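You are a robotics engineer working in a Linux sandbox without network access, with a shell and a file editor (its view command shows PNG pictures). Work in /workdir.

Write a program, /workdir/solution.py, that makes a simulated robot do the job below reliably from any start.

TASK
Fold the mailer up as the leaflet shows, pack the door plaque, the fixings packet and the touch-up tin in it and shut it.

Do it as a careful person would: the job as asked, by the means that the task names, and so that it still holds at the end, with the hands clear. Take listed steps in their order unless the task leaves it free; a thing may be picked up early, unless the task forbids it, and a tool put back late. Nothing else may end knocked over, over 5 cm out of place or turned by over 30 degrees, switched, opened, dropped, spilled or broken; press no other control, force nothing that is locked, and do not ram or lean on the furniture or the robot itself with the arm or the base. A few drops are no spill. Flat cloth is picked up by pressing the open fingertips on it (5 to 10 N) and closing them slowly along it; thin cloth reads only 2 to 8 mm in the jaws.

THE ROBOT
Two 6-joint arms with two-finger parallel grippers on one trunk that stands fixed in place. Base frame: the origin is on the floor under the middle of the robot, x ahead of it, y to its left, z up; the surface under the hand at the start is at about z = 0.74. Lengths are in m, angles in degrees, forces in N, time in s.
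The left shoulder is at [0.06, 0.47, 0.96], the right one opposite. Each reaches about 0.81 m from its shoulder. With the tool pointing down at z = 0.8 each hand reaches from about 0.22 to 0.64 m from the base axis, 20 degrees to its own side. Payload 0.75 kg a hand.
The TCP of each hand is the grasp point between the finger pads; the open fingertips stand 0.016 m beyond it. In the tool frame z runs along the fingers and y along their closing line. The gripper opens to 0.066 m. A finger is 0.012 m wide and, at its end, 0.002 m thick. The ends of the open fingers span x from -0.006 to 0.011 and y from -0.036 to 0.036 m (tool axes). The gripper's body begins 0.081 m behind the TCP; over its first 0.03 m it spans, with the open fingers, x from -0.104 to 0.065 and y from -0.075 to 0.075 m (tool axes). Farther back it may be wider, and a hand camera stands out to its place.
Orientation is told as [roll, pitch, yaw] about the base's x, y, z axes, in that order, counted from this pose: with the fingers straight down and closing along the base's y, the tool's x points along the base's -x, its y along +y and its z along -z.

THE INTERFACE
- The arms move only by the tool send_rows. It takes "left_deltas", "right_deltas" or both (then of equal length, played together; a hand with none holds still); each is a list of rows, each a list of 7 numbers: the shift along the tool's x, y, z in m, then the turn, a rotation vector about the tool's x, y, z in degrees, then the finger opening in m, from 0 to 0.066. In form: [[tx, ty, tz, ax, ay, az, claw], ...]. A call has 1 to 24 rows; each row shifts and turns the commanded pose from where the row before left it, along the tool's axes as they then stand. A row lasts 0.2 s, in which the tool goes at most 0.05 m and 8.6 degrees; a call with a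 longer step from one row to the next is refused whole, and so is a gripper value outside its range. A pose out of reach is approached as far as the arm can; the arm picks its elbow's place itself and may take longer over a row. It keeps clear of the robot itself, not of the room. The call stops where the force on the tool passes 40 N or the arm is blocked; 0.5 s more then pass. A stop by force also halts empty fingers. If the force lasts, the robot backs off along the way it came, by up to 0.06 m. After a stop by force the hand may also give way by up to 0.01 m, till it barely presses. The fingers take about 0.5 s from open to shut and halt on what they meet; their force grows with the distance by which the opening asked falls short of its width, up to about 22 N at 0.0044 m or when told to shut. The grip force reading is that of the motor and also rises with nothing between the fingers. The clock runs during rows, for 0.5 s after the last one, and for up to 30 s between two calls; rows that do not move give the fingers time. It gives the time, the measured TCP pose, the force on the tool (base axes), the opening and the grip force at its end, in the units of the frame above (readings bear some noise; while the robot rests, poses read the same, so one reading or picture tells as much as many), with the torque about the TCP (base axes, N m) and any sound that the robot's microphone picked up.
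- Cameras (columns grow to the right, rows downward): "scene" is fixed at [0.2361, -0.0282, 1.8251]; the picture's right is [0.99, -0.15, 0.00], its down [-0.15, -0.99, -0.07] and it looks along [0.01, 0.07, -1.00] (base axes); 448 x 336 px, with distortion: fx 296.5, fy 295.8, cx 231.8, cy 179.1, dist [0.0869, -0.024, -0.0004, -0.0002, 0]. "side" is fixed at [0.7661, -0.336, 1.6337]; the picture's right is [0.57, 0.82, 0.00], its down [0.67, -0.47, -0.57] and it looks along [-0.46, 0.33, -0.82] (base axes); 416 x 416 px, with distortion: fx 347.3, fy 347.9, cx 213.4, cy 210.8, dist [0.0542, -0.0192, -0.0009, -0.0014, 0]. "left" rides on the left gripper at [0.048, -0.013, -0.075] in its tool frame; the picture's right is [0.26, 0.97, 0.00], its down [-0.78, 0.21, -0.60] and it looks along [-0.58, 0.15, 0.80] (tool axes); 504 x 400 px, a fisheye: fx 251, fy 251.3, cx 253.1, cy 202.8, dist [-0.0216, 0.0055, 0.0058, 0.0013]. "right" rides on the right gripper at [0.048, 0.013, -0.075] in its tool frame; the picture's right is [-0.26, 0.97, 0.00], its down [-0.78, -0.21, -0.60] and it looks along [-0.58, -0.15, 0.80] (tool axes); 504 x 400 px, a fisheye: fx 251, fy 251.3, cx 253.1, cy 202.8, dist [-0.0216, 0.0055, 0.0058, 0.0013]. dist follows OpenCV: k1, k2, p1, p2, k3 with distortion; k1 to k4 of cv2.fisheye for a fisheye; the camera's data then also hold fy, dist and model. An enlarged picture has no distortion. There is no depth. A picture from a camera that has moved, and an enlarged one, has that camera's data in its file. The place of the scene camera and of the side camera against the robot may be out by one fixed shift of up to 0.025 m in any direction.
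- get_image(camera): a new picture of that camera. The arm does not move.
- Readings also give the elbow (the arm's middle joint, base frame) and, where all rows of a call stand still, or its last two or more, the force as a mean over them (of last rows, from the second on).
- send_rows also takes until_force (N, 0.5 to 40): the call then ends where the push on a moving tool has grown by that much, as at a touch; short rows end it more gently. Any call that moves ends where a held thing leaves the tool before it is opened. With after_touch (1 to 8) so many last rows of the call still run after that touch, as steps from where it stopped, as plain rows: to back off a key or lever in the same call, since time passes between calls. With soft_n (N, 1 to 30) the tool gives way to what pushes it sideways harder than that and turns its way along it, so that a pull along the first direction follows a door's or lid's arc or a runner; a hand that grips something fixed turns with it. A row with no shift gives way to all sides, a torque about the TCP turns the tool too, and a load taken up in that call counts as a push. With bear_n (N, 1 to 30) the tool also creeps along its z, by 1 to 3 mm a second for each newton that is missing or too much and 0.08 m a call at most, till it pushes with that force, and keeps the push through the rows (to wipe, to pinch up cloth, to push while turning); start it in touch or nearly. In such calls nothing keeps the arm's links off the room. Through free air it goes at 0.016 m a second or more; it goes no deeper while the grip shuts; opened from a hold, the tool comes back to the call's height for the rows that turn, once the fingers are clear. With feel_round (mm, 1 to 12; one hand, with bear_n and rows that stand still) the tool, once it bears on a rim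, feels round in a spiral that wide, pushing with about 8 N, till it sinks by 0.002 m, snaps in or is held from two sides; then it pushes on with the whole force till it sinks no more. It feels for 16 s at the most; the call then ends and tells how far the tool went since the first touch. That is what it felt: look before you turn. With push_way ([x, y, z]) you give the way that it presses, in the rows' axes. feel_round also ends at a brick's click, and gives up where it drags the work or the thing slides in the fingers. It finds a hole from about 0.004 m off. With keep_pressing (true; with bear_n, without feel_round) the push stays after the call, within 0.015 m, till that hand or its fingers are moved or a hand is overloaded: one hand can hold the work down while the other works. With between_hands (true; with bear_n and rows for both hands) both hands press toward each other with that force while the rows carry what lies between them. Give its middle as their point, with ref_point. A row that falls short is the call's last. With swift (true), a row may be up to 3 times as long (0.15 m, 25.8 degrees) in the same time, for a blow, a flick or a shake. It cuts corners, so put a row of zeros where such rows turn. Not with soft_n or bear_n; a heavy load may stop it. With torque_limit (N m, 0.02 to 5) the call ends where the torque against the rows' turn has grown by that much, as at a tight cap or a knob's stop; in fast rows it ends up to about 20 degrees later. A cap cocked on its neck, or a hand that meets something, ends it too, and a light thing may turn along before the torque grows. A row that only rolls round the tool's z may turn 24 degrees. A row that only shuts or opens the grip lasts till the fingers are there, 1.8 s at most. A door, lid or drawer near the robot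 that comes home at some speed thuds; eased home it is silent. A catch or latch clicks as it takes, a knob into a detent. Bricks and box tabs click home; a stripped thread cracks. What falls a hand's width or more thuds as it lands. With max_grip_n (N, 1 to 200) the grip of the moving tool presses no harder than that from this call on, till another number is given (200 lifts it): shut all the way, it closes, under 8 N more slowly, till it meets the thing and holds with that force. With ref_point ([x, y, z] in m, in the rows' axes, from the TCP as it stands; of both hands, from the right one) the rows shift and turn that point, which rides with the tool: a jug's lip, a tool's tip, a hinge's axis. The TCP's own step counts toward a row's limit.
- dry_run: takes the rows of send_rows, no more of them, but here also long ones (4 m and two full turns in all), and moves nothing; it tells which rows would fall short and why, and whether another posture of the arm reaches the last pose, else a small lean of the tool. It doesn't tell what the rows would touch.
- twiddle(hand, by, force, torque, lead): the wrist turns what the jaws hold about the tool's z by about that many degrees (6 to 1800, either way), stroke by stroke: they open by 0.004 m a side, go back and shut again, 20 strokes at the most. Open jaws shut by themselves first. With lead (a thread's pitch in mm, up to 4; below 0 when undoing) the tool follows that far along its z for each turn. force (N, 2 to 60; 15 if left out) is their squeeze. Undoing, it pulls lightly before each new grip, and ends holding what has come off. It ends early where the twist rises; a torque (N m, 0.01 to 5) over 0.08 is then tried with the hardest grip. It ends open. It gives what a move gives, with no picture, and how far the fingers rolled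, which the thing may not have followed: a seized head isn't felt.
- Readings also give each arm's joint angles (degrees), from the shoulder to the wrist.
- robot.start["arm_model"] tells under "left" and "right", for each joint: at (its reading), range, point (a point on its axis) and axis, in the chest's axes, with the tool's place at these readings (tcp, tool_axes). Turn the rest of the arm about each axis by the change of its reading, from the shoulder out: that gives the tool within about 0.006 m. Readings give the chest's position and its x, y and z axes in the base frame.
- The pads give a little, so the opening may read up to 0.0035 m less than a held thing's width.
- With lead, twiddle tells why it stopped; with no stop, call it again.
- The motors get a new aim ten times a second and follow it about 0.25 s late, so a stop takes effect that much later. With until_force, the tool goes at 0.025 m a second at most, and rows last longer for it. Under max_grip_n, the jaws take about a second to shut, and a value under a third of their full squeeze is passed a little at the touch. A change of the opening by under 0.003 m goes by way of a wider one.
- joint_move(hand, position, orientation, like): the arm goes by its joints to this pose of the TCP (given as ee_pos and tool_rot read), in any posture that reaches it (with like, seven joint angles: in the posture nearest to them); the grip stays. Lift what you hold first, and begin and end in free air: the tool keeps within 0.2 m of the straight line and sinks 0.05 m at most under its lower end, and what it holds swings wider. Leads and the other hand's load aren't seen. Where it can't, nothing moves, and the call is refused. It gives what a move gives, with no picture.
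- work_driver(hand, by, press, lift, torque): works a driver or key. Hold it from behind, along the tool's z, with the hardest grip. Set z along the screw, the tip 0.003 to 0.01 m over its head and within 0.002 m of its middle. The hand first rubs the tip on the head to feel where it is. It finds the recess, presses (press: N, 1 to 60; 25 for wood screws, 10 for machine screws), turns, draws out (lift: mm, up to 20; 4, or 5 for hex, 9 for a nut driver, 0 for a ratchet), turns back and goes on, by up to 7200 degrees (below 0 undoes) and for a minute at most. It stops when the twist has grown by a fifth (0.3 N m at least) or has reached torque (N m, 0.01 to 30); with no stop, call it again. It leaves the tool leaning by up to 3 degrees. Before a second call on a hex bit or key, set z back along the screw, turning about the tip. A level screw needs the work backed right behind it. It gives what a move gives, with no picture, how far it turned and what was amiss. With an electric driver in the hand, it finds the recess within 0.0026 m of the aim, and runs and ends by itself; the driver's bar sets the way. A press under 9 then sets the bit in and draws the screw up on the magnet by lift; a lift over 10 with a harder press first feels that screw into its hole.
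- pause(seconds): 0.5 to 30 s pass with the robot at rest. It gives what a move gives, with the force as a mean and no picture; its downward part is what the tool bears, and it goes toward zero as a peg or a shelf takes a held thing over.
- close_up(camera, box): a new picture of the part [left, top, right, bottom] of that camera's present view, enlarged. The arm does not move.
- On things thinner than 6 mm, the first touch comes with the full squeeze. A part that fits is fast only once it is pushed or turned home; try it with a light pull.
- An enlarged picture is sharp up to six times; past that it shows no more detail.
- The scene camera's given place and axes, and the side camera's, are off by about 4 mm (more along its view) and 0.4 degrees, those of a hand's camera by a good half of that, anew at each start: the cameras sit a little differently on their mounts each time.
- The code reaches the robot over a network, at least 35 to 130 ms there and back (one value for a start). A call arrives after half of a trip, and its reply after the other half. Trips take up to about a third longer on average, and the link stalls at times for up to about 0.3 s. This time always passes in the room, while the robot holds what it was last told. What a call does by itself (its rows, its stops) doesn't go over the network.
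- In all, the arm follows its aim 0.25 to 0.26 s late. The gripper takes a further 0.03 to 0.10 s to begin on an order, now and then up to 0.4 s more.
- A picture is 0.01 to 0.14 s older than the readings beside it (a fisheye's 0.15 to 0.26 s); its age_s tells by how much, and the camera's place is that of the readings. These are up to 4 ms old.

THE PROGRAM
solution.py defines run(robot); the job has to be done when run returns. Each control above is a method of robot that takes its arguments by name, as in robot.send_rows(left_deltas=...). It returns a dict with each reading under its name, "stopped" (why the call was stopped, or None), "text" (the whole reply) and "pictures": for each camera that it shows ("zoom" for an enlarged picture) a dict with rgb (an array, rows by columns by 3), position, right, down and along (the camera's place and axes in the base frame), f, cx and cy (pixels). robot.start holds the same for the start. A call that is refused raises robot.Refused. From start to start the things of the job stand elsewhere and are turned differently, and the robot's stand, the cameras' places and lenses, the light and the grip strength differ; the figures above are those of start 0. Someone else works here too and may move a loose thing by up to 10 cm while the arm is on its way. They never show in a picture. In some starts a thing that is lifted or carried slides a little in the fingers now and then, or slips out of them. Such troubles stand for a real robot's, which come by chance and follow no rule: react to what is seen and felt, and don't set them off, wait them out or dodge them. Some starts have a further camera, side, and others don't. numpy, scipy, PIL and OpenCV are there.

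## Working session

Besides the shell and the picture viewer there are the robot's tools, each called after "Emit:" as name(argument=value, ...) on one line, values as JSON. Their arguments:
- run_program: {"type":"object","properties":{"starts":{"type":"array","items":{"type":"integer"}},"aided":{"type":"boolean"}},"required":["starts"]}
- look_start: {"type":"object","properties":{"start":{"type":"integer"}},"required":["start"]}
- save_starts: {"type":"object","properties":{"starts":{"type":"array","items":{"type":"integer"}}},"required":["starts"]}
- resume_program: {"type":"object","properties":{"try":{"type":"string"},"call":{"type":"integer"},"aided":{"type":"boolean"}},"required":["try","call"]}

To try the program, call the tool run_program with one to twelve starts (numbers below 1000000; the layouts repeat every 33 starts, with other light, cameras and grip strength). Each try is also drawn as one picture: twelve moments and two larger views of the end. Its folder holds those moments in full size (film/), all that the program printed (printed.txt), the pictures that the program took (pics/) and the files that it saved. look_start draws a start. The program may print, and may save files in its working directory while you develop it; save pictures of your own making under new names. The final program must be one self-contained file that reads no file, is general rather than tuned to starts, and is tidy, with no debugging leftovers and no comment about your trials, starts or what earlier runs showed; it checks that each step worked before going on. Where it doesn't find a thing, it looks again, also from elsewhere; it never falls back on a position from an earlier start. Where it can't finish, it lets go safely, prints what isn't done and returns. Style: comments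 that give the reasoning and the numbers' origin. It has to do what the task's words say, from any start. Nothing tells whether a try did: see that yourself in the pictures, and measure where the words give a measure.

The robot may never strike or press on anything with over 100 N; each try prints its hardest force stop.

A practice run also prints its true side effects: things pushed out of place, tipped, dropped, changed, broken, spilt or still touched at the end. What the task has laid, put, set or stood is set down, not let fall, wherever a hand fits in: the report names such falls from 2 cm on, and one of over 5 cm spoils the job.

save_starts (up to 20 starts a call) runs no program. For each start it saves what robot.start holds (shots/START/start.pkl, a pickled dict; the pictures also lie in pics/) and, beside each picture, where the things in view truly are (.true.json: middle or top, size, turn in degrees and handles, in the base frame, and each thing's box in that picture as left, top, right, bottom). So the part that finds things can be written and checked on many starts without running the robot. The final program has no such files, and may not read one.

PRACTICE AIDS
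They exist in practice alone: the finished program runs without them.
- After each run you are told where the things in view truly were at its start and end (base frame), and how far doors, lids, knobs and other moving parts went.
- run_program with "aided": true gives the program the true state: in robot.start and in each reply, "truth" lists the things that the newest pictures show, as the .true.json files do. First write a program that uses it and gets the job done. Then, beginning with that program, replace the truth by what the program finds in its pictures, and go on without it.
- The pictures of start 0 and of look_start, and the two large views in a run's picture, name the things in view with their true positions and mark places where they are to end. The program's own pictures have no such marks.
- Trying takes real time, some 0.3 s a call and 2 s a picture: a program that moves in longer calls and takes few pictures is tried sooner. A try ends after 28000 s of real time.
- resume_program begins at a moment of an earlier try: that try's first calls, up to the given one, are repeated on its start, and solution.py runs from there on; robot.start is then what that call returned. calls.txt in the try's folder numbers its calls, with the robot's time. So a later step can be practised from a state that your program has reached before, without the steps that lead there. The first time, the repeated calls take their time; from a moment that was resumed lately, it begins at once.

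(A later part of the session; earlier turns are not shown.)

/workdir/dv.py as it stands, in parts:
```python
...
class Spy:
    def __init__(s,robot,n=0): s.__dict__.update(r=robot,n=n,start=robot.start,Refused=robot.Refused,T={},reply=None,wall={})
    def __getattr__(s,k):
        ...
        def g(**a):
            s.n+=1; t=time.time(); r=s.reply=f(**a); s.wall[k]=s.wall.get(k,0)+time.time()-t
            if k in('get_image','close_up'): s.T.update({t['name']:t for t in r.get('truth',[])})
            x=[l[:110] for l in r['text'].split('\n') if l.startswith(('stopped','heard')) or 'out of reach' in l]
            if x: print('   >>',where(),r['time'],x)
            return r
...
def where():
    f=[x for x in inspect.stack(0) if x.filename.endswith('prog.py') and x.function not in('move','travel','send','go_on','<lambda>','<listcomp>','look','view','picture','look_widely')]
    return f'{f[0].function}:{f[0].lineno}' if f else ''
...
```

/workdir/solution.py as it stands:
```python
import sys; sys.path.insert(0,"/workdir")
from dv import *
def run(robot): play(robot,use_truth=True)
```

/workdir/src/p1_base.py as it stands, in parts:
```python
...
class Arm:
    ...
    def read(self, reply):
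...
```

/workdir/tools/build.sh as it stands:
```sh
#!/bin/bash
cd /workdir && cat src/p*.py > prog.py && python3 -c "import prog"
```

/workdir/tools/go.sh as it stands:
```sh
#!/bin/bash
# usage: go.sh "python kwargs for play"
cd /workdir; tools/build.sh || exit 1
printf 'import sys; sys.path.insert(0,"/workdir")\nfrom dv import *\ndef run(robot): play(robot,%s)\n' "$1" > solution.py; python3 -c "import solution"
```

```bash
cd /workdir; cat src/p3_items.py src/p4_poses.py
```

```text
# --------------------------------------------------------------------------- the things to pack

# Size in mm; the lean of the hand that packs it; where it goes in the mailer (mm) and how it is turned there.
# The plaque covers most of the floor, so the other two go on top of it. Each lean keeps the gripper's
# body off the walls and the lid.
Item = namedtuple("Item", "name hand length width lean berth berth_turn")
ITEM_HEIGHT = 16
ITEMS = (Item("door plaque", "left", 110, 55, -12, (0, -1, 3.5), 0),
         Item("fixings packet", "right", 65, 40, -20, (-27, -3, 19.5), 180),
         Item("touch-up tin", "right", 46, 46, 10, (36, 0, 19.5), -90))


def item_outline(item, grow=0):
    a, b = item.length / 2 + grow, item.width / 2 + grow
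    if a == b:
        return np.array([[a * cos(t), a * sin(t), 0] for t in range(0, 360, 20)])
    return np.array([[a, b, 0], [0, b, 0], [-a, b, 0], [-a, -b, 0], [0, -b, 0], [a, -b, 0]])


def item_evidence(view, item):
    """Maps of the item's own colour (blue, yellow, red), of white (print, glare) and of the brown table."""
    r, g, b = np.log(view.colour).transpose(2, 0, 1)
    own = {"door plaque": (b - r > 0.3) & (b > -2.2),
           "fixings packet": (g - b > 0.22) & (r - g < 0.35 * (g - b) - 0.04) & (g > -1.2),
           "touch-up tin": (r - g > 0.3) & (g - b < 0.3 * (r - g)) & (r > -1.4)}[item.name]
    return own.astype(np.float32), ((view.card > 0) & ~own).astype(np.float32), ((view.card < 0) & ~own).astype(np.float32)


def find_item(view, item, middle, reach, hidden, foot=0.0):
    """The item's place within `reach` (x, y) of `middle` and a score up to 1, or None.

    `hidden` are polygons (the mailer) whose white says nothing; `foot` is the height in mm that it lies at.
    """
    cam, cell = view.cam, 0.002
    own, white, table = item_evidence(view, item)
    if hidden:
        white *= 1 - cv2.dilate(fill(cam, hidden, white.shape), np.ones((5, 5)))
    xs, ys = (np.arange(m - r - 0.07, m + r + 0.07, cell) for m, r in zip(middle, reach))
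    grid = np.stack([*np.meshgrid(xs, ys), np.full((len(ys), len(xs)), TABLE + (foot + ITEM_HEIGHT) / 1000)], -1)
    uv = project(cam, grid.reshape(-1, 3)).reshape(len(ys), len(xs), 2)
    inside, around = (np.nan_to_num(sample(m, uv)) for m in (own + 0.7 * white - table, own + white))
    best = (0.3, None)
    for yaw in np.radians(np.arange(0, 180 if item.length > item.width else 1, 6)):
        shape, wider = np.zeros((2, 81, 81), np.float32)
        for mask, grow in ((shape, 0), (wider, 12)):
            cv2.fillPoly(mask, [np.round((item_outline(item, grow) @ rot([0, 0, yaw]).T)[:, :2] / 1000 / cell + 40).astype(np.int32)], 1)
        ring = wider - shape
        score = (cv2.filter2D(inside, -1, shape / shape.sum()) - cv2.filter2D(around, -1, ring / ring.sum()))[35:-35, 35:-35]
        j, i = np.unravel_index(score.argmax(), score.shape)
        if score[j, i] > best[0]:
            best = (score[j, i], Place(xs[i + 35], ys[j + 35], yaw))
    score, rough = best
    if rough is None:
        return None
    # The side faces show too, so the fine fit is of the whole body's outline.
    body = np.vstack([item_outline(item) + [0, 0, foot + z] for z in (0, ITEM_HEIGHT)])
    evidence = own + white - table

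    def overlap(x):
        hull = cv2.convexHull(np.round(project(cam, Place(*(rough.xyr + x)).point(body)) * 8).astype(np.int32))
        return float(np.sum(evidence * cv2.fillConvexPoly(np.zeros(evidence.shape, np.uint8), hull, 1, shift=3)))

    x = climb(overlap, np.zeros(3), np.array([0.002, 0.002, 0.04]), (1, 0.5, 0.25))[0]
    return Place(*(rough.xyr + x)), score


# ------------------------------------------------------- hand poses, all in the mailer's own frame
# The leans and contact points were chosen with a model of the gripper so that its body clears the
# card, the table, the robot's stand and the other hand, and the wrist stays away from its straight pose.

# Spring of each crease in N m per radian, from the force it takes to bend it.
WALL, EAR, SIDE_WALL, INNER_WALL, LID, TUCK, WING = 0.48, 0.16, 0.29, 0.27, 0.44, 0.42, 0.26
# The outermost corners of the gripper's body in the tool's frame: rail, camera and motor.
GRIPPER = np.array([(x, s * y, z) for s in (1, -1) for x, y, z in
                    ((20, 73, -72), (-20, 73, -72), (65, 27, -64), (-104, 23, -84), (-104, 23, -135))]) / 1000
UPRIGHT = 84        # the ears let the front and back wall lean out to this angle


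def moment(spring, angle, most=0.0):
    """What holds a crease at an angle, in N mm. It keeps 0.58 of the most that it was bent beyond 5 degrees."""
    return 1000 * max(0.0, spring * np.radians(angle - 0.58 * (max(most, angle, 5) - 5)))


def way(tip, z, y, grip=0.0, finger=0, push=(0, 0, 0)):
    """The waypoint that puts a fingertip (+1 or -1 along y; 0 between them) at `tip`. The grip is in mm."""
    R = frame(z, y)
    return Way(np.array(tip, float) - R @ (1000 * TIP + [0, finger * grip / 2, 0]), R, grip / 1000, np.array(push, float))


def leaning(lean, azimuth, roll=0):
    """Tool z and y of a hand that leans toward an azimuth. With no roll it closes across the lean, camera up."""
    z = -np.array([sin(lean) * cos(azimuth), sin(lean) * sin(azimuth), cos(lean)])
    return z, turn(z, roll) @ [sin(azimuth), -cos(azimuth), 0]


def shifted(w, *by):
    return w._replace(p=w.p + by, push=np.zeros(3))


def pushing(w, force):
    return w._replace(push=np.array(force, float))


def shut(w):
    return w._replace(grip=0.0)


def swung(w, axis, degrees, about):
    Q = turn(axis, degrees)
    return w._replace(p=about + Q @ (w.p - about), R=Q @ w.R)


def drag_tip(hand, Y, z, force=0):
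    """Shut fingers on a flat side wall."""
    s = SIDE[hand]
    return way((110 * s, Y, z), leaning(15, 90 - 90 * s)[0], -EX, push=(0, 0, -force))


def floor_tip(z, force=0):
    """The left hand pins the floor next to the back wall's crease."""
    return way((54, 38, z), leaning(30, 215)[0], (-0.6, 0.8, 0), push=(0, 0, -force))


def wing_edge(back, gap, lean, dig=0, up=0, z=None, depth=-1):
    """A right fingertip `gap` off the slanting rear edge of the right wing, as the back crease stands at `back`."""
    Q, outward = turn(EX, back), unit([0.348, 0.937, 0])
    tip = Q @ (np.array([112, 151.9, depth]) + gap * outward) + [0, 54, 1.5]
    tip[2] = tip[2] if z is None else z
    return way(tip, leaning(lean, 69.6)[0], -outward, 40, -1, -dig * Q @ outward + up * Q[:, 2])


def back_fork(back, X=75, r=56, depth=-1.5, grip=36, load=0):
    """The right hand's lower finger under the back wall's right corner, r from its crease."""
    Q = turn(EX, back)
    swing, rise = np.interp(back, [20, 62], [27, 35]), np.interp(back, [15, 28, 40, 50, 62], [25, 20, 10, 3, -2])
    z = -Q @ [cos(swing) * cos(rise), sin(swing) * cos(rise), sin(rise)]
    return way(Q @ [X, r, depth] + [0, 54, 1.5], z, -Q[:, 2], grip, 1, Q[:, 2] * load * moment(WALL, back, 45) / r)


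def back_pinch(back, down=0, pitch=0):
    """The same fingers shut on that corner; the floor is tipped up by `pitch` about the front crease."""
    w = shifted(shut(back_fork(back, grip=3)), 0, 108 * (cos(pitch) - 1), 108 * sin(pitch))
    return pushing(w, (0, 0, -down))


def front_tip(z, force=0):
    """The left hand pins the flat front wall."""
    return way((-25, -91, z), *leaning(29, 186, 35), push=(0, 0, -force))


def front_finger(front, most=0, gap=0):
    """The left hand's near finger behind the front wall; `most` is its largest angle, on the way back."""
    t = np.interp(max(front, most - 25), [40, 110, 155], [0, 0.35, 1])
    pitch = 8 + 16 * t
    Q, face = turn(EX, pitch) @ turn(EY, -5 - 17 * t), pitch + 6       # a finger's inner face slants by 6 degrees
    along, normal = np.array([0, -cos(front), sin(front)]), np.array([0, sin(front), cos(front)])
    if front < 90 - face:       # the wall's edge slides on the finger's face, 11 mm from its end
        tip = 65 * along - 1.5 * normal + [0, 11 * sin(face) - gap, -11 * cos(face)]
    else:                       # the fingertip slides on the wall
        tip = 54 * along - (2 + gap) * normal
    friction = 0 if most else np.interp(front, [40, 70, 110, 130], [0, 0.4, 0.4, 0])
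    force = (gap == 0) * moment(WALL, front, max(most, 60)) / 54 * (normal - friction * along)
    return way(tip + [25, -54, 1.5], -Q[:, 2], Q[:, 1], np.interp(max(front, most), [45, 120], [66, 30]), -1, force)


class Flap:
    """An ear or wing on its crease, for a hand that comes from the side with one finger to push it.

    The other finger ends up behind the wall that carries the flap, so the last of the bend is a pinch.
    """

    def __init__(self, hand, hinge, along, inward, swing, rise, finger, spring, height, lever):
        self.out, self.hinge, self.along, self.inward = SIDE[hand] * EX, hinge, along, inward
        self.z = inward * sin(rise) - (self.out * cos(swing) + along * sin(swing)) * cos(rise)
        self.finger, self.spring, self.height, self.lever = finger, spring, height, lever

    def at(self, out, higher, inward, grip, push=(0, 0, 0)):
        tip = self.hinge + out * self.out + (self.height + higher) * self.along + inward * self.inward
        return way(tip, self.z, self.finger * self.inward, grip, self.finger, push)

    def bent(self, angle, load=1.0):
        r = self.lever - np.interp(angle, [100, 140], [0, 11.5])
        out, inward = r * cos(angle) + 1.5 * sin(angle), r * sin(angle) - 1.5 * cos(angle)
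        force = moment(self.spring, angle) / self.lever * np.interp(angle, [100, 130], [1, 0]) * (load > 0)
        return self.at(out, 0, inward, np.interp(angle, [100, 135], [self.lever + 16.5, inward + 2]),
                       force * (load * cos(angle) * self.inward - sin(angle) * self.out))


def ear_flap(hand, wall, angle):
    s = 1 if wall == "back" else -1
    along, inward = np.array([0, s * cos(angle), sin(angle)]), np.array([0, -s * sin(angle), cos(angle)])
    swing, rise = (29, -5) if wall == "back" else (40, -9)
    return Flap(hand, np.array([SIDE[hand] * 89.9, 54 * s, 1.5]), along, inward, swing, rise, SIDE[hand] * s, EAR, 30, 39)


def lid_axes(lid, back=UPRIGHT):
    """The lid's crease, and the directions along the lid and out of its inner face."""
    a = back + lid
    return np.array([0, 54 + 65 * cos(back), 1.5 + 65 * sin(back)]), np.array([0, cos(a), sin(a)]), np.array([0, -sin(a), cos(a)])


def wing_flap(hand, lid):
    hinge, along, inward = lid_axes(lid)
    return Flap(hand, hinge + 82 * SIDE[hand] * EX, along, inward, 25, -5, -SIDE[hand], WING, 60, 42)


def side_finger(hand, X, z, lean, grip, Y, forward=0, push=(0, 0)):
    """The inner finger's tip on a hand's own side; X, lean and push[0] count outward."""
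    s = SIDE[hand]
    Q = turn(EY, s * lean) @ turn(EX, forward)
    return way((s * X, Y, z), -Q[:, 2], -Q[:, 0], grip, s, (s * push[0], 0, push[1]))


def side_chain(outer, rolled, r):
    """A point r along the outside of the inner wall (X, z), and the force there that holds all three creases.

    The two creases of the narrow top share the angle `rolled` evenly.
    """
    d = np.array([[cos(a), sin(a)] for a in (outer, outer + rolled / 2, outer + rolled)])
    first = np.array([93.3, 1.5])
    last = first + 65 * d[0] + 6.9 * d[1]
    p = last + r * d[2] + 1.5 * np.array([d[2, 1], -d[2, 0]])
    levers = [[-(p - c)[1], (p - c)[0]] for c in (first, last)]
    return p, np.linalg.lstsq(levers, [moment(SIDE_WALL, outer), moment(INNER_WALL, rolled / 2)], rcond=0.15)[0]


def side_push(hand, outer, rolled, lean, grip, Y, forward=0):
    """The finger lifts the side wall: first with its 26 degree outer face under the edge, then with its tip."""
    face = 116 - lean
    if outer + rolled < face:
        edge, force = side_chain(outer, rolled, 65)
        tip = edge - [32 * cos(face) + 1, 32 * sin(face)]
    else:
        tip, force = side_chain(outer, rolled, 33)
    return side_finger(hand, *tip, lean, grip, Y, forward, force)


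def side_roll(hand, rolled, r, lean):
    """The inner finger rolls the inner wall down while the outer finger backs the upright outer wall."""
    tip, force = side_chain(90, rolled, r)
    return side_finger(hand, *tip, lean, (95.3 - tip[0]) / cos(lean), -19, 17, (0, min(force[1], 0)))


def side_pinch(hand, grip, down=0, z=30, Y=-6, forward=30, lean=0):
    """The fingers astride a rolled side wall, which is 9 mm thick."""
    gap = max(grip, 9)
    return side_finger(hand, 90.3 - gap / 2, z, lean, gap, Y, forward, (0, -down))._replace(grip=grip / 1000)


def tuck_fork(lid, tuck, grip=20, lead=0, off=0, load=0):
    """The right hand's fingers astride the tuck's right edge, turned ahead of it by `lead`."""
    hinge, along, inward = lid_axes(lid)
    z = -(cos(85) * EZ + sin(85) * EX)
    tip = hinge + 104.7 * along + 24 * lid_axes(lid + tuck)[1] + 58 * EX - off * z
    return way(tip, z, -lid_axes(lid + tuck + lead)[2], grip, 0, -load * inward)


def behind_lid(lid, gap=0, X=-60, force=0):
    """The left hand's shut fingers behind the lid, 80 mm from its crease."""
    hinge, along, inward = lid_axes(lid)
    t = (lid + 20) / 80
    return way(hinge + 80 * along + X * EX - (3 + gap) * inward, *leaning(82 - 27 * t, 152 + 8 * t), push=force * inward)


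def closing_hand(tip, pitch, grip, lean, push):
    """The left hand over the lid with its near fingertip at `tip`."""
    Q = turn(EX, pitch) @ turn(EY, -lean)
    return way(tip, -Q[:, 2], Q[:, 1], grip, -1, push)


def on_tuck(lid, tuck, pitch, grip, lean, load=1.0, gap=0, extra=0):
    """That fingertip 47 mm along the tuck, with the force that holds both the tuck's and the lid's crease."""
    (hinge, along, _), (_, onward, inward) = lid_axes(lid), lid_axes(lid + tuck)
    levers = [[-v[2], v[1]] for v in (47 * onward, 104.7 * along + 47 * onward)]
    force = np.linalg.solve(levers, [moment(TUCK, tuck, 82.6), moment(LID, max(lid, 12))])
    w = closing_hand(hinge + 20 * EX + 104.7 * along + 47 * onward - (2 + gap) * inward, pitch, grip, lean, load * np.r_[0, force] + extra)
    corner = 4.7 * w.R[:, 0] * np.sign(w.R[:, 0] @ inward)      # the lower corner of the fingertip touches
    return w._replace(p=w.p - corner)


def backstop(gap, X=28):
    """The right hand's shut fingers behind the back wall."""
    return way((X, 66 + gap, 56), *leaning(55, 24))


def grasp(lean, cant, z, grip):
    """In an item's own frame: fingers across its width, their ends z above its foot + 6 mm."""
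    Q = turn(EX, cant) @ turn(EY, lean)
    return way((0, 0, 6 + z), -Q[:, 2], Q[:, 1], grip)
```

```bash
cd /workdir; head -c 29000 src/p5_job.py
```

```text
# ----------------------------------------------------------------------------------- the job

class Job:
    # Where the mailer is worked on (x, y, yaw in degrees). The flat blank must stay short of the leaflet
    # (x > 0.6) and the hands that come from the front must stay off the robot's stand (x < 0.2).
    FLAT_SPOT, WALL_SPOT, RIGHT_SPOT = (0.30, -0.025, -110), (0.395, 0.01, -97), (0.385, 0, -85)
    LID_SPOT, PACK_SPOT = (0.365, 0, -90), (0.345, 0, -90)
    # What the card and the low parts of the hands sweep there (x from, to, y from, to), and spots outside of it.
    WORK_AREAS = ((0.1, 0.62, -0.30, 0.27), (0.32, 0.44, -0.385, 0), (0.40, 0.52, 0, 0.385))
    ASIDE = {"left": np.array([(0.30, 0.36)]),
             "right": np.array([(0.50, -0.36), (0.39, -0.44), (0.27, -0.38), (0.52, -0.46), (0.28, -0.47)])}

    def __init__(self, robot):
        self.robot, self.body = robot, Body(robot)
        self.arm = self.body.arm
        self.fixed = {name: (cam, np.zeros(6)) for name, cam in robot.start["pictures"].items() if name not in HANDS}
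        self.place, self.angle = Place(0.33, 0, -np.pi / 2), {}
        self.items = {}

    # ---- moving, in the mailer's frame unless another place is given

    def move(self, ways, at=None, **options):
        self.body.move({h: [(at or self.place).world(w) for w in ws] for h, ws in ways.items()}, **options)

    def travel(self, ways, at=None, **options):
        self.body.travel({h: [(at or self.place).world(w) for w in ws] for h, ws in ways.items()}, **options)

    def held_at(self, hand):
        return self.place.own(self.arm[hand].goal)

    def towards(self, spot, w, step):
        """The waypoints that carry a hand's pose w along as the mailer goes to a spot."""
        goal = Place(*spot[:2], np.radians(spot[2]))
        ways = [p.world(w) for p in self.place.path(goal, step)]
        self.place = goal
        return [goal.own(w) for w in ways]

    def stand_back(self):
        """Both hands high and to the sides, where they hide nothing from the cameras above."""
        self.body.travel({h: [Way(np.array([0.27, -0.36 * s, 1.03]), turn(EZ, 35 * s) @ R_DOWN, MAX_OPEN)] for h, s in SIDE.items()})

    # ---- looking

    def picture(self, name, around=None):
        """A picture with its camera's true data; a fixed camera zooms in on the points `around`."""
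        if name in HANDS:
            arm = self.arm[name]
            return arm.camera(arm.mounted(self.robot.get_image(camera=name)["pictures"][name]))
        cam, correction = self.fixed[name]
        if around is None:
            return nudged(self.robot.get_image(camera=name)["pictures"][name], correction)
        size = np.array(cam["rgb"].shape[1::-1])
        uv = project(nudged(cam, correction), around)
        half = size / 2 * np.clip(np.max(np.ptp(uv, axis=0) / size), 1 / 5, 1)
        middle = np.clip((uv.min(0) + uv.max(0)) / 2, half, size - half)
        box = [int(v) for v in (*(middle - half), *(middle + half))]
        return nudged(self.robot.close_up(camera=name, box=box)["pictures"]["zoom"], correction)

    def surroundings(self, margin):
        points = self.place.point(np.vstack(outlines(folded(self.angle))))
        return np.vstack([points + margin * d for d in (EX, -EX, EY, -EY)])

    def view(self, name, around=None):
        doubt = (0.004, 0.0012) if name in HANDS else (0.0003, 0.0005)      # what calibration leaves, in rad and m
        return View(self.picture(name, around), self.place, self.angle, doubt)

    def look(self, changed=None, loose=0.005, cameras=("scene", *HANDS)):
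        """Measure the mailer. `changed` gives the expected angle and its doubt for each hinge that was worked."""
        changed = changed or {}
        self.angle = dict(self.angle, **{k: angle for k, (angle, _) in changed.items()})
        doubts = {k: changed[k][1] if k in changed else 2.5 for k in self.angle}
        views = [self.view(name, self.surroundings(0.03)) for name in cameras]
        self.fit = track(views, self.place, self.angle, doubts, loose)
        self.place, self.angle = self.fit.place, self.fit.angles

    def look_widely(self, reach=0.12, degrees=28):
        """Find the mailer where nothing holds it: someone may have moved it."""
        for _ in range(2):
            view = self.view("scene", self.surroundings(reach))
            self.fit = track([view], search(view, self.place, self.angle, reach, degrees), self.angle, {}, 0.005)
            good, in_view = np.sum(list(self.fit.support.values()), 0)
            if good > max(30, 0.5 * in_view):
                self.place = self.fit.place
                return view
            self.stand_back()
        raise Trouble("the mailer is not to be seen")

    def expect(self, hinge, low, high):
        if not low <= self.angle[hinge] <= high:
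            raise Trouble(f"the {hinge} crease stands at {self.angle[hinge]:.0f} degrees, not {low} to {high}")

    # ---- calibration

    def survey(self):
        """Find the blank, and use it as the target that tells where the hands and the cameras truly are."""
        self.stand_back()
        self.look_widely(0.19, 44)
        for _ in range(3):
            first = self.place
            if self.calibrate():
                return
            self.place = first
            self.stand_back()
            self.look_widely()
        raise Trouble("the hands' cameras could not be calibrated on the blank")

    def calibrate(self):
        before = {name: self.view(name, self.surroundings(0.04)) for name in self.fixed}
        first = blank = self.place
        sightings, pictures = {h: [] for h in HANDS}, {h: [] for h in HANDS}
        # X, Y, z, lean, its azimuth and the hand's turn: postures like those of the work, all well above the items.
        for X, Y, z, lean, azimuth, yaw in ((150, 40, 170, 0, 0, 0), (150, 110, 120, 15, 0, -35), (190, 60, 90, 35, 0, -85),
                                            (130, -10, 130, 25, -40, -60), (120, 150, 110, 20, 60, 10), (130, 60, 80, 15, 0, 30)):
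            self.move({h: [way((s * X, Y, z), leaning(lean, azimuth)[0] * [s, 1, 1], (-cos(yaw), s * sin(yaw), 0), 66), None]
                       for h, s in SIDE.items()}, at=Place(0.31, 0.4 * first.origin[1], 0.3 * first.yaw - 0.35 * np.pi), free=True)
            for h, arm in self.arm.items():
                mounted = arm.mounted(self.robot.get_image(camera=h)["pictures"][h])
                pictures[h].append(mounted["rgb"])
                view, about = View(arm.camera(mounted), blank, {}, (0.07, 0.015)), arm.pose.p
                found = locate_camera(view, blank, about)
                if found:
                    cam = carried(nudged(view.cam, found[0], about), blank.R.T, -blank.R.T @ blank.origin)
                    sightings[h].append(Sighting(arm.q, mounted, cam, blank.local(about) / 1000, weights(4 * found[1], 0.002, 0.0005)))
        self.look_widely()
        if not self.place.near(first, 0.004, 1.5) or min(map(len, sightings.values())) < 4:
            return False
        mounts = {}
        for h, arm in self.arm.items():     # the dark fingers stand out in the brightest of all the pictures
            x, H = locate_mount(dict(sightings[h][0].mounted, rgb=np.max(pictures[h], 0)), arm.opening)
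            mounts[h] = (x, weights(6 * H, 0.0005, 0.0003))
        self.place, self.misfit = fit_arms(self.arm, sightings, mounts, blank)
        for name, view in before.items():
            view.doubt = np.repeat([0.005, 0.015], 3)
            found = locate_camera(view, self.place, view.cam["position"])
            if found:
                self.fixed[name] = (self.fixed[name][0], found[0])
            elif name == "scene":
                return False
        return True

    # ---- the things to pack

    def spot_item(self, item, views, middle=(0.44, 0), reach=(0.28, 0.56)):
        mailer = [self.place.point(p) for p in outlines(folded(self.angle))]
        found = [find_item(view, item, middle, reach, mailer) for view in views]
        return max(filter(None, found), key=lambda f: f[1], default=(None, 0))

    def find_items(self, items):
        """Look for items all over the table, from one lookout after the other till each is plain to see."""
        best = {item: (None, 0) for item in items}
        for lookout in (None, (0.24, 0.16), (0.40, 0.28)):
            if lookout is None:
                self.stand_back()
            else:
                self.body.travel({h: [Way(np.array([lookout[0], -s * lookout[1], 1.05]), R_DOWN)] for h, s in SIDE.items()})
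            for name in ("scene", *HANDS[::-1]):
                unsure = [item for item in items if best[item][1] < 0.55]
                if unsure:
                    view = self.view(name)
                    for item in unsure:
                        best[item] = max(best[item], self.spot_item(item, [view]), key=lambda f: f[1])
            if min(score for _, score in best.values()) > 0.45:
                break
        for item, (at, _) in best.items():
            if at is None:
                raise Trouble(f"the {item.name} is not to be seen")
            self.items[item] = at

    def awkwardness(self, hand, w):
        """How badly a pose near the table suits the arm and its surroundings; 0 is easy, from 10 on unfit."""
        arm = self.arm[hand]
        q = arm.posture(w.p, w.R)
        if not arm.allows(q, 0.12) or not arm.allows(arm.solve(w.p + 0.07 * EZ, w.R, q), 0.05):
            return np.inf
        x, y, z = (w.p + GRIPPER @ w.R.T).T
        stand = np.maximum(x - 0.21, z - 0.85).min()
        leaflet = (x - 0.3 * (z - TABLE))[y > -0.25].max(initial=0) - 0.59
        elbow, wrist, roll = np.degrees(q[[2, 4, 5]])
        return (max(0, -stand) * 1000 + max(0, leaflet) * 300 + max(0, 55 - elbow) / 4 + max(0, 20 - wrist) / 2
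                + max(0, abs(roll) - 120) / 15 + abs(roll) / 200)

    def choose_grasp(self, item, at, stances):
        """The easiest turn of the item's frame and (lean, cant) of the hand, with its awkwardness."""
        turns = np.radians(np.arange(0, 360, 180 if item.length > item.width else 20))
        options = [(Place(*at.xyr[:2], at.yaw + t), stance) for t in turns for stance in stances]
        costs = [self.awkwardness(item.hand, p.world(grasp(*stance, 0, 66))) + abs(stance[0]) / 40 + abs(stance[1]) / 4 for p, stance in options]
        return (*options[int(np.argmin(costs))], min(costs))

    def holds(self, item):
        return abs(1000 * self.arm[item.hand].opening - item.width + 1.5) < 4.5

    def pick(self, item, stances):
        """Take an item and lift it 30 mm. Gives the stance, or None if none of them reaches it."""
        hand, wide = item.hand, min(item.width + 22, 66)
        for _ in range(6):
            at, stance, cost = self.choose_grasp(item, self.items[item], stances)
            if cost > 10:
                return None
            self.body.travel({hand: [self.raised(hand, TABLE + 0.12), at.world(grasp(*stance, 60, wide))]})
            seen, _ = self.spot_item(item, [self.view(hand)], at.xyr[:2], (0.13, 0.13))
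            if seen is None:
                self.find_items([item])
                continue
            self.items[item] = seen
            twist = (seen.yaw - at.yaw + np.pi / 2) % np.pi - np.pi / 2 if item.length > item.width else 0
            seen = Place(*seen.xyr[:2], at.yaw + twist)
            if not seen.near(at, 0.02, 15):
                continue
            self.move({hand: [grasp(*stance, 24, wide)]}, at=seen, free=True)
            self.body.settle(hand)
            self.move({hand: [grasp(*stance, 0, wide), None]}, at=seen, step=0.01)
            if self.body.error(hand)[2] < 0.006:        # else a finger stands on the item
                self.move({hand: [grasp(*stance, 0, 0), None, None, None, grasp(*stance, 30, 0)]}, at=seen, step=0.015)
                if self.holds(item):
                    return stance
                self.move({hand: [grasp(*stance, 4, 0), grasp(*stance, 4, wide), None]}, at=seen)
            self.move({hand: [grasp(*stance, 60, wide)]}, at=seen)
        raise Trouble(f"the {item.name} could not be picked up")

    def raised(self, hand, z):
        goal = self.arm[hand].goal
        return Way(np.r_[goal.p[:2], max(goal.p[2], z)], goal.R)

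    def set_down(self, item, stance, at, foot, rise):
        """Lower the held item till it stands `foot` mm above the table, let go and rise."""
        loose = item.width + 7
        self.move({item.hand: [grasp(*stance, foot + 8, 0), grasp(*stance, foot, 0), None]}, at=at, step=0.012)
        self.move({item.hand: [grasp(*stance, foot, loose), None, None, None, grasp(*stance, foot + rise, loose)]}, at=at, step=0.02)

    def in_the_way(self, item):
        """Does the item lie where the blank, or a hand's body close to the table, will pass?"""
        outline = self.items[item].point(item_outline(item))
        goal = Place(*self.FLAT_SPOT[:2], np.radians(self.FLAT_SPOT[2]))
        blank = np.vstack([p.points for p in PANELS.values()])
        swept = np.vstack([p.point(blank) for p in self.place.path(goal, 0.02)])
        x, y, _ = outline.T
        return (np.linalg.norm(outline[:, None] - swept, axis=2).min() < 0.02
                or any(np.any((x0 < x) & (x < x1) & (y0 < y) & (y < y1)) for x0, x1, y0, y1 in self.WORK_AREAS))

    def set_aside(self, item):
        """Put an item on a free spot beside the work, turned so that it is easy to pack from there."""
        others = [p.origin[:2] for other, p in self.items.items() if other != item]
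        spots = [spot for spot in self.ASIDE[item.hand] if all(np.linalg.norm(spot - p) > 0.095 for p in others)]
        for _ in range(3):
            stance = self.pick(item, [(lean, cant) for lean in (0, -12, 12, -22, 22, -32) for cant in (0, -8, 8)])
            if stance is None:
                raise Trouble(f"the {item.name} is out of reach")
            options = [Place(*spot, yaw) for spot in spots[:2] for yaw in np.radians(np.arange(0, 360, 30))]
            at = min(options, key=lambda p: self.awkwardness(item.hand, p.world(grasp(*stance, 0, 66)))
                     + self.choose_grasp(item._replace(length=item.length + 1), p, [(item.lean, 0)])[2])
            self.travel({item.hand: [grasp(*stance, 30, 0)]}, at=at, straight=True)
            if self.holds(item):
                self.set_down(item, stance, at, 0, 70)
                self.items[item] = at
                return
            self.find_items([item])
        raise Trouble(f"the {item.name} keeps slipping out of the fingers")

    def clear_table(self):
        self.find_items(ITEMS)
        moved = [self.set_aside(item) for item in ITEMS if self.in_the_way(item)]
        if moved:
            self.body.travel({h: [self.raised(h, TABLE + 0.15)] for h in HANDS})
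        self.body.travel({h: [self.place.world(drag_tip(h, 0, 130))] for h in HANDS})

    def pack(self, item):
        hand, s, foot = item.hand, SIDE[item.hand], item.berth[2]
        for _ in range(4):
            stance = self.pick(item, [(item.lean, 0)])
            if stance is None:
                self.set_aside(item)
                continue
            berth = Place(*self.place.point(item.berth)[:2], self.place.yaw + np.radians(item.berth_turn))

            def beside(X, z):
                return self.place.world(shifted(self.place.own(berth.world(grasp(*stance, z, 0))), s * X, 0, 0))

            # It is carried low, and only lifted over the 68 mm wall at the last moment.
            self.body.travel({hand: [beside(230, 30)]}, straight=True)
            if self.holds(item):
                self.body.move({hand: [beside(175, 82), beside(0, 82)]}, free=True)
                self.body.settle(hand)
            if self.holds(item):
                self.set_down(item, stance, berth, foot, 82 - foot)
                self.body.move({hand: [beside(200, 100)._replace(grip=MAX_OPEN)]})
                del self.items[item]
                self.look()
                return
            self.body.move({hand: [beside(230, 100)]})
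            self.find_items([item])
        raise Trouble(f"the {item.name} keeps slipping out of the fingers")

    def pack_items(self):
        for item in ITEMS:
            self.pack(item)

    # ---- the flat blank and its back wall

    def drag_blank(self):
        """Slide the blank to its spot under two fingertips; they grip better than the table does."""
        goal = Place(*self.FLAT_SPOT[:2], np.radians(self.FLAT_SPOT[2]))
        for _ in range(6):
            if self.place.near(goal, 0.01, 3):
                return
            start = self.place
            end = Place(*(goal.xyr + (goal.xyr - start.xyr) * [0.07, 0.07, 0.2]))       # the blank trails a little
            Y = {h: np.clip(40 * (start.origin[0] < 0.34) - 110 * s * np.tan((start.yaw + end.yaw + np.pi) / 2), -38, 40)
                 for h, s in SIDE.items()}
            self.move({h: [drag_tip(h, Y[h], 70), drag_tip(h, Y[h], 25)] for h in HANDS}, free=True)
            self.look_widely()
            if not self.place.near(start, 0.008, 4):
                continue
            self.move({h: [drag_tip(h, Y[h], 12), drag_tip(h, Y[h], 3), drag_tip(h, Y[h], 3, 5.5)] for h in HANDS}, step=0.005)
            self.body.move({h: [p.world(drag_tip(h, Y[h], 3, 5.5)) for p in start.path(end, 0.006)] + [None] for h in HANDS})
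            self.place = goal
            self.move({h: [drag_tip(h, Y[h], z) for z in (3, 12, 60)] for h in HANDS}, at=end, step=0.015)
            self.look_widely()
        raise Trouble("the blank does not slide to its spot")

    def pin_floor(self):
        self.move({"left": [floor_tip(60), floor_tip(30)], "right": [wing_edge(0, 8, 5, z=60), wing_edge(0, 8, 5, z=30)]}, free=True)
        self.look()
        self.move({"left": [floor_tip(12)], "right": [wing_edge(0, 8, 5, z=12)]}, free=True)
        self.body.settle(*HANDS)
        self.move({"left": [floor_tip(6), floor_tip(6, 14), None]}, step=0.003)

    def pry_back(self):
        """No finger fits under flat card. Lift the wing's edge by friction till the crease keeps a gap."""
        low = dict(lean=5, z=0)
        self.move({"right": [wing_edge(0, 5, 5, z=4), wing_edge(0, 4, **low), wing_edge(0, 4, up=-3, **low), None,
                             wing_edge(0, -1, dig=12, up=-2, **low), None, wing_edge(0, -1, dig=12, up=-6, **low), None]}, step=0.004)
        self.move({"right": [wing_edge(a, -1, 5 + a / 2, 12, 1 + a / 20) for a in range(0, 28, 3)] + [None] * 5
                   + [wing_edge(a, -1, 5 + a / 2, 12 * a / 27) for a in (22, 17, 12, 8)] + [wing_edge(7, 8, 10)]})

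    def lift_back(self):
        """Slip the finger into that gap and lift far enough for the whole hand to fork the wall."""
        def under(a, most=0):
            return wing_edge(a, -7, 38, depth=-3, up=moment(0.4, a, most) / 145)

        self.move({"right": [wing_edge(0, 10, 35, z=8), wing_edge(0, 6, 35, z=1), wing_edge(0, 6, 35, up=-3, z=1), None,
                             wing_edge(0, -7, 35, 2, -2, z=1), None]}, step=0.006)
        self.move({"right": [under(a) for a in range(4, 71, 4)] + [None] * 10})
        self.move({"right": [under(a, 70) for a in range(66, 33, -4)] + [wing_edge(33, 25, 38, depth=-8), wing_edge(36, 50, 34)]})
        self.look({"back": (23, 7), "lid": (10, 5)})
        self.expect("back", 16, 45)

    def pinch_back(self):
        rest = self.angle["back"]
        self.travel({"right": [way((190, 140, 130), leaning(20, 30)[0], -EX, 36), back_fork(rest, 165, 95, 30)]})
        self.move({"right": [back_fork(rest, 125, 80, -6), back_fork(rest, 112, 76, -9)]}, free=True)
        self.body.settle("right")
        self.move({"right": [back_fork(rest, 76, 57, -9), None]}, step=0.008)
        self.move({"right": [back_fork(a, load=1) for a in np.linspace(rest, 62, 11)[1:]]
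                   + [back_fork(62, grip=g, load=1) for g in (30, 24, 18, 12, 6)]
                   + [shut(back_fork(62, grip=3, load=1)), None, None, back_pinch(58)]})
        self.look({"back": (58, 5)})
        self.expect("back", 48, 72)

    # ---- the front wall

    def carry_forward(self):
        """With the lid up the mailer fits farther out, where a hand has room in front of it."""
        self.move({"left": [floor_tip(6), floor_tip(50), way((-30, 0, 90), *leaning(29, 186, 35))]})
        self.move({"right": self.towards(self.WALL_SPOT, shifted(back_pinch(58), 0, 0, 3), 0.012) + [back_pinch(61, 3), None]})
        self.look({"back": (61, 4)}, loose=0.008)

    def crease_front(self):
        """Pin the front wall and tip the floor up against it, so that the wall then stands off the table."""
        def tipped(pitch):
            return back_pinch(np.interp(pitch, [0, 25, 60], [61, 66, 96]), pitch=pitch)

        self.move({"left": [front_tip(60), front_tip(30), front_tip(14)]}, free=True)
        self.move({"left": [front_tip(7), front_tip(7, 14), None]}, step=0.003)
        self.move({"right": [pushing(tipped(a), np.array([0, -sin(a), cos(a)]) * moment(WALL, a) / 130) for a in range(4, 61, 4)] + [None] * 8})
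        self.move({"left": [front_tip(7), front_tip(30), way((-70, -100, 100), *leaning(29, 186, 35))],
                   "right": [back_pinch(90, pitch=54)]}, step=0.015)
        self.move({"right": [tipped(a) for a in range(50, -1, -5)] + [back_pinch(62, 4), back_pinch(62, 8), None]})
        self.look({"front": (30, 8), "back": (62, 4)})
        self.expect("front", 18, 50)

    def raise_front(self):
        """Bend the front wall to 151 degrees so that it rests upright, and raise the back wall meanwhile."""
        def raised(a):
            return pushing(back_pinch(a), 0.6 * back_fork(a, load=1).push - 10 * EZ)

        rest = self.angle["front"]
        behind = front_finger(rest)
        self.move({"left": [shifted(behind, 0, -10, 60), shifted(behind, 0, -10, 0)]}, free=True)
        self.move({"left": [front_finger(a) for a in np.linspace(rest, 151, 21)] + [None] * 2})
        self.body.pause(4)
        self.move({"left": [front_finger(a, 153) for a in (146, 138, 130)]})
        self.move({"right": [raised(a) for a in np.linspace(68, 92, 6)] + [back_pinch(92, 14)] + [None] * 5})
        free = front_finger(88, 153, gap=8)
        self.move({"left": [front_finger(a, 153) for a in np.linspace(122, 92, 5)] + [free, shifted(free, -20, 0, 50)]})
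        self.look({"front": (86, 6), "back": (89, 4), "left front ear": (-12, 8), "right front ear": (-12, 8)})
        self.expect("front", 76, 100)

    # ---- ears and side walls

    def fold_ear(self, hand, wall, via=None):
        """Bend an ear to 156 degrees, so that it rests square to its wall."""
        name, flap = f"{hand} {wall} ear", ear_flap(hand, wall, self.angle[wall])
        start = min(self.angle.get(name, 0), 0)
        behind = 39 * sin(start) - 16
        if via is not None:
            self.travel({hand: via + [flap.at(100, 50, -10, 40)]})
        self.move({hand: [flap.at(95, 40, -10, 40), flap.at(70, 15, behind - 2, 40), flap.at(42, 0, behind, 40)]}, free=True)
        self.move({hand: [flap.bent(a) for a in (*np.linspace(start + 10, 120, 13), 130, 140, 150, 156)] + [None] * 2})
        self.body.pause(2)
        self.move({hand: [flap.bent(a, 0) for a in (150, 135, 120, 105, 90)] + [flap.at(35, 15, 39, 50), flap.at(80, 45, 20, 50)]})
        self.look({name: (88, 8)})
        self.expect(name, 70, 115)

    def hook_side(self, hand, lift, lower, Y):
        """The other hand lifts the mailer, a finger goes under the side wall, and the mailer is set down again."""
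        def finger(X, z, lean=46):
            return side_finger(hand, X, z, lean, 0, Y)

        other = HANDS[hand == "left"]
        self.move({other: lift, hand: [finger(230, 110, 40), finger(245, 50, 44), finger(243, 8), None]}, free=True)
        self.move({hand: [finger(220, 5), None]}, step=0.008)
        self.move({other: lower, hand: [finger(218, 7), side_push(hand, 14, 8, 46, 0, Y), None, None]})
        self.look({f"{hand} outer": (14, 5), f"{hand} top": (4, 3), f"{hand} inner": (4, 3)})
        self.expect(f"{hand} outer", 5, 30)

    def roll_side(self, hand, Y):
        """Raise the outer wall and roll the inner wall over the ears, all in one sweep of one finger."""
        rise = zip((22, 30, 38, 46, 54, 62, 69, 75, 81, 86, 90), (10, 14, 18, 24, 30, 38, 46, 55, 65, 76, 90),
                   (46, 46, 46, 46, 46, 46, 45, 42, 38, 32, 28), (0, 0, 0, 0, 10, 25, 40, 50, 52, 52, 50),
                   (*np.linspace(Y, -27, 8), -25, -24, -22), (0, 0, 0, 0, 0, 1, 3, 6, 9, 13, 15))
        over = [side_roll(hand, *a) for a in ((105, 35, 22), (120, 37, 16), (135, 39, 10))]
        down = [side_roll(hand, *a) for a in ((147, 39, 6), (158, 38, 3), (168, 36, 0))]
        self.move({hand: [side_push(hand, *a) for a in rise] + over + [None]})
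        self.move({hand: down + [side_pinch(hand, 14, z=34, Y=-15, forward=19), None]})
        self.look({f"{hand} outer": (90, 3), f"{hand} top": (72, 8), f"{hand} inner": (108, 8)})

    def click_side(self, hand):
        """Pinch the rolled wall and rock it under 20 N till its tabs click into the floor's slots."""
        def pinch(grip, down=0, **options):
            return side_pinch(hand, grip, down, **{"Y": 2, "forward": 24, **options})

        clicks = self.body.clicks
        self.move({hand: [pinch(22, z=32, Y=-10), pinch(22), pinch(14), pinch(0), None, None, pinch(0, 10)]})
        self.look()
        for _ in range(6):
            if self.body.clicks > clicks:
                break
            self.move({hand: [pinch(0, 20, lean=7), pinch(0, 20, lean=-7), None]})
        if self.body.clicks == clicks:
            raise Trouble(f"the {hand} wall's tabs do not click")
        self.move({hand: [pinch(0, 4), pinch(20), None]})
        self.look({f"{hand} top": (82, 4), f"{hand} inner": (99, 4)})

    def left_side(self):
        self.fold_ear("left", "front", via=[way((-120, -70, 140), *leaning(25, 190, 50), 40)])
        self.fold_ear("left", "back")
        self.hook_side("left", [back_pinch(88, 3), back_pinch(76, pitch=7), back_pinch(70, pitch=24), None],
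                       [back_pinch(76, pitch=8), back_pinch(86, 3), back_pinch(92, 16), None], 20)
        self.roll_side("left", 20)

    def hand_over(self):
        """The finished left wall becomes the handle, and the right hand lets the back wall go."""
        self.click_side("left")
        self.move({"left": [side_pinch("left", 16), side_pinch("left", 0), None, None, side_pinch("left", 0, 12)]})
        self.move({"right": [back_pinch(90, 2), back_fork(88, depth=-8, grip=16), back_fork(86, depth=-14, grip=30),
                             back_fork(86, 160, 112, -14, 30)]})
        self.look({"back": (UPRIGHT, 3), "front": (UPRIGHT, 3)})
        self.slide(self.RIGHT_SPOT)

    def slide(self, spot):
        """The left hand slides the mailer by its wall."""
        held = self.held_at("left")
        self.move({"left": [pushing(held, -EZ)]})
        self.move({"left": self.towards(spot, pushing(held, (0, 0, 0)), 0.008) + [pushing(held, -12 * EZ), None]})
        self.look(loose=0.008)

    def right_side(self):
        self.fold_ear("right", "back", via=[])
        self.fold_ear("right", "front", via=[way((200, 0, 150), *leaning(30, 10, 90), 40)])
        held = self.held_at("left")

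        def tipped(degrees, down):
            return pushing(swung(held, -EY, degrees, -95 * EX), -down * EZ)

        self.hook_side("right", [tipped(0, 4), tipped(8, 2), tipped(14, 2), None], [tipped(7, 2), tipped(0, 4), tipped(0, 10), None], -28)
        self.roll_side("right", -28)
        self.click_side("right")
        self.move({"right": [side_pinch("right", 30, z=100, Y=-30, forward=24)]})

    # ---- the lid's flaps

    def crease_tuck(self):
        """Twist the tuck to about 100 degrees, and pull the lid back meanwhile to make room for packing.

        It must rest at about 45 degrees: only its spring against the front wall holds the lid shut.
        """
        self.slide(self.LID_SPOT)
        lid = self.angle["lid"]
        self.travel({"right": [tuck_fork(lid, 0, 50, off=90)]})
        self.move({"right": [tuck_fork(lid, 0, 50), tuck_fork(lid, 0, 18), tuck_fork(lid, 0, lead=25), None]}, free=True)
        self.move({"right": [tuck_fork(lid + (-48 - lid) * t, 105 * t, lead=42, load=4 * t) for t in np.linspace(0.1, 1, 10)] + [None] * 12})
        self.move({"right": [tuck_fork(-35, 85, lead=36, load=2), tuck_fork(-22, 65, lead=20), tuck_fork(-22, 60, 30, 10),
                             tuck_fork(-22, 60, 50), tuck_fork(-22, 60, 50, off=80)]})
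        self.look({"lid": (-21, 6), "tuck": (45, 8)})
        self.expect("tuck", 30, 65)

    def fold_wing(self, hand):
        """Bend a wing to 166 degrees, so that it rests square to the lid and passes inside the wall."""
        def flap(ahead):        # the lid gives way to the push
            return wing_flap(hand, self.angle["lid"] + ah
```

```bash
cd /workdir; tail -c +28700 src/p5_job.py; cat runs/097*/printed.txt | head -30; ls runs/097*/; cat runs/097*/calls.txt
```

```text
, 8)})
        self.expect("tuck", 30, 65)

    def fold_wing(self, hand):
        """Bend a wing to 166 degrees, so that it rests square to the lid and passes inside the wall."""
        def flap(ahead):        # the lid gives way to the push
            return wing_flap(hand, self.angle["lid"] + ahead)

        s = SIDE[hand]
        self.travel({hand: [way((200 * s, 20, 150), *leaning(55, 90 - 85 * s), 40), flap(0).at(100, 10, -18, 40)]})
        self.move({hand: [flap(0).at(45, 0, -18, 40)]}, free=True)
        self.move({hand: [flap(np.interp(a, [0, 40, 100], [2, 8, 3])).bent(a, 0.5)
                          for a in (*np.linspace(10, 120, 13), 130, 140, 150, 166)] + [None] * 10})
        self.move({hand: [flap(3).bent(a, 0) for a in (150, 135, 120, 105, 90)] + [flap(3).at(35, 10, 42, 50), flap(3).at(90, 15, 25, 50)]})
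        self.look({f"{hand} wing": (91, 6), "lid": (self.angle["lid"] + 2, 4)})
        self.expect(f"{hand} wing", 80, 115)

    def take_wall(self, hand, **stance):
        s = SIDE[hand]
        self.travel({hand: [way((190 * s, -20, 130), *leaning(30, 90 - 130 * s), 30), side_pinch(hand, 30, z=100, Y=-45)]})
        self.move({hand: [side_pinch(hand, g, **stance) for g in (30, 16, 0)] + [None, None, side_pinch(hand, 0, 12, **stance)]})

    def leave_wall(self, hand):
        held = pushing(self.held_at(hand), (0, 0, 0))
        opened = held._replace(grip=0.025)
        self.move({hand: [held, opened, None, shifted(opened, 0, -35, 70)]})

    def right_wing(self):
        self.fold_wing("right")
        self.slide(self.PACK_SPOT)
        self.leave_wall("left")
        self.look()

    def left_wing(self):
        self.take_wall("right", Y=-7, forward=31, lean=5)
        self.look()
        self.fold_wing("left")

    # ---- shutting

    def bring_lid_forward(self):
        """While the wall is held, push the lid upright; unheld, the mailer would tip over."""
        lid = self.angle["lid"]
        self.travel({"left": [behind_lid(lid, 25, -140)]})
        self.move({"left": [behind_lid(lid, 12)]}, free=True)
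        self.move({"left": [behind_lid(a, force=1.5) for a in np.linspace(lid, 18, 9)] + [None] * 6})
        self.move({"left": [behind_lid(10), behind_lid(2, 6), behind_lid(2, 15, -140)]})
        self.leave_wall("right")
        self.travel({"left": [way((-130, 0, 205), *leaning(45, 190, 70), 20)],
                     "right": [way((170, 100, 110), *leaning(55, 24)), backstop(30, 80)]})
        self.look({"lid": (5, 7)})

    def shut_lid(self):
        """Curl the tuck under one fingertip till it slips in behind the front wall, then press the lid down."""
        lid, tuck = self.angle["lid"], self.angle["tuck"]
        self.travel({"left": [on_tuck(lid, tuck, 4, 20, 44, 0, gap=20)]})
        self.move({"left": [on_tuck(lid, tuck, 4, 20, 44, 0, gap=5)], "right": [backstop(22)]}, free=True)
        self.body.settle(*HANDS)
        # From about 45 degrees on the push turns backward, so the other hand then backs the mailer.
        self.move({"left": [on_tuck(lid, tuck + 3, 4, 20, 44, 0.5), on_tuck((lid + 35) / 2, tuck + 10, 4, 30, 41),
                            on_tuck(35, 60, 8, 50, 36), on_tuck(45, 68, 14, 66, 32), None],
                   "right": [None, backstop(12), backstop(3), backstop(0)]})
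        extra = np.zeros(3)
        for pair in (((49, 76, 18), (52, 84, 22)), ((55, 91, 25), (58, 97, 28)), ((62, 99, 30), (65, 99, 31)), ((68, 99, 32), (71, 98, 33))):
            self.move({"left": [on_tuck(*a, 66, 30, 0.8, extra=extra) for a in pair] + [None]})
            extra = extra - 400 * self.body.error("left") @ self.place.R       # 0.4 N for each mm that the hand is off
        force = self.held_at("left").push

        def hand(tip, pitch, push):
            return closing_hand((24, *tip), pitch, 66, 30, push)

        # The hand pitches back, so that its far finger takes the lid over as the near one leaves the tuck.
        self.move({"left": [hand((-51, 69), 26, force), hand((-51, 70), 20, 0.7 * force - 3 * EZ), hand((-53, 73), 13, (0, 1, -7)), None]})
        self.move({"left": [hand((-56, 76), 5, -9 * EZ), hand((-60, 79), -3, -11 * EZ), hand((-64, 82), -12, -14 * EZ), None, None],
                   "right": [backstop(2), backstop(10)]})
        self.body.pause(3)
        self.move({"left": [hand((-64, z), -12, (0, 0, 0)) for z in (84, 100, 160)],
                   "right": [backstop(22, 60), way((160, 100, 110), *leaning(55, 24))]})
        self.stand_back()
        self.look({"lid": (96, 8), "tuck": (82, 5)}, loose=0.008)
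        self.expect("lid", 88, 110)


STEPS = (("survey", "finding the blank"), ("clear_table", "making room"), ("drag_blank", "placing the blank"),
         ("pin_floor", "raising the back wall"), ("pry_back", "raising the back wall"), ("lift_back", "raising the back wall"),
         ("pinch_back", "raising the back wall"), ("carry_forward", "raising the front wall"),
         ("crease_front", "raising the front wall"), ("raise_front", "raising the front wall"),
         ("left_side", "folding the left side"), ("hand_over", "folding the left side"), ("right_side", "folding the right side"),
         ("crease_tuck", "folding the lid's flaps"), ("right_wing", "folding the lid's flaps"), ("pack_items", "packing"),
         ("left_wing", "shutting the lid"), ("bring_lid_forward", "shutting the lid"), ("shut_lid", "shutting the lid"))
FAILED KeyError('time')
  File "/workdir/prog.py", line 1128, in survey
    self.look_widely(0.19, 44)
    ~~~~~~~~~~~~~~~~^^^^^^^^^^
  File "/workdir/dv.py", line 70, in look_widely
    s.robot.T.clear(); prior=(s.place,dict(s.angle),None,a); r=Job.look_widely(s,*a); s.record('wide',prior,1); return r
                                                                                      ~~~~~~~~^^^^^^^^^^^^^^^^
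  File "/workdir/dv.py", line 54, in record
    s.count+=1; p=s.truth(); now=tang(s.robot.T); o=f'#{s.count} {where()} {s.robot.reply["time"]:.0f}s'
                                                                            ~~~~~~~~~~~~~^^^^^^^^

wall 14 {'send_rows': 5, 'close_up': 3, 'get_image': 6}
calls.txt
film
film.png
pics
printed.txt
solution.py
1 3.2 s send_rows
2 3.3 s close_up
3 3.5 s close_up
4 3.6 s get_image
5 3.7 s get_image
```

```bash
cd /workdir; python3 - <<'E'
import re
s=open('dv.py').read()
s=s.replace("T={},reply=None,wall={})","T={},reply=None,wall={},now=0)")
s=s.replace("            if k in('get_image','close_up'):","            s.now=r.get('time',s.now)\n            if k in('get_image','close_up'):")
s=s.replace("print('   >>',where(),r['time'],x)","print('   >>',where(),s.now,x)")
s=s.replace("{s.robot.reply[\"time\"]:.0f}s","{s.robot.now:.0f}s")
open('dv.py','w').write(s)
E
tools/go.sh "use_truth=True,last='pinch_back'"; ls runs/097*/pics
```

```text
000_left.json
000_left.png
000_right.json
000_right.png
000_scene.json
000_scene.png
000_side.json
000_side.png
002_zoom.json
002_zoom.png
003_zoom.json
003_zoom.png
004_left.json
004_left.png
005_right.json
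005_right.png
```

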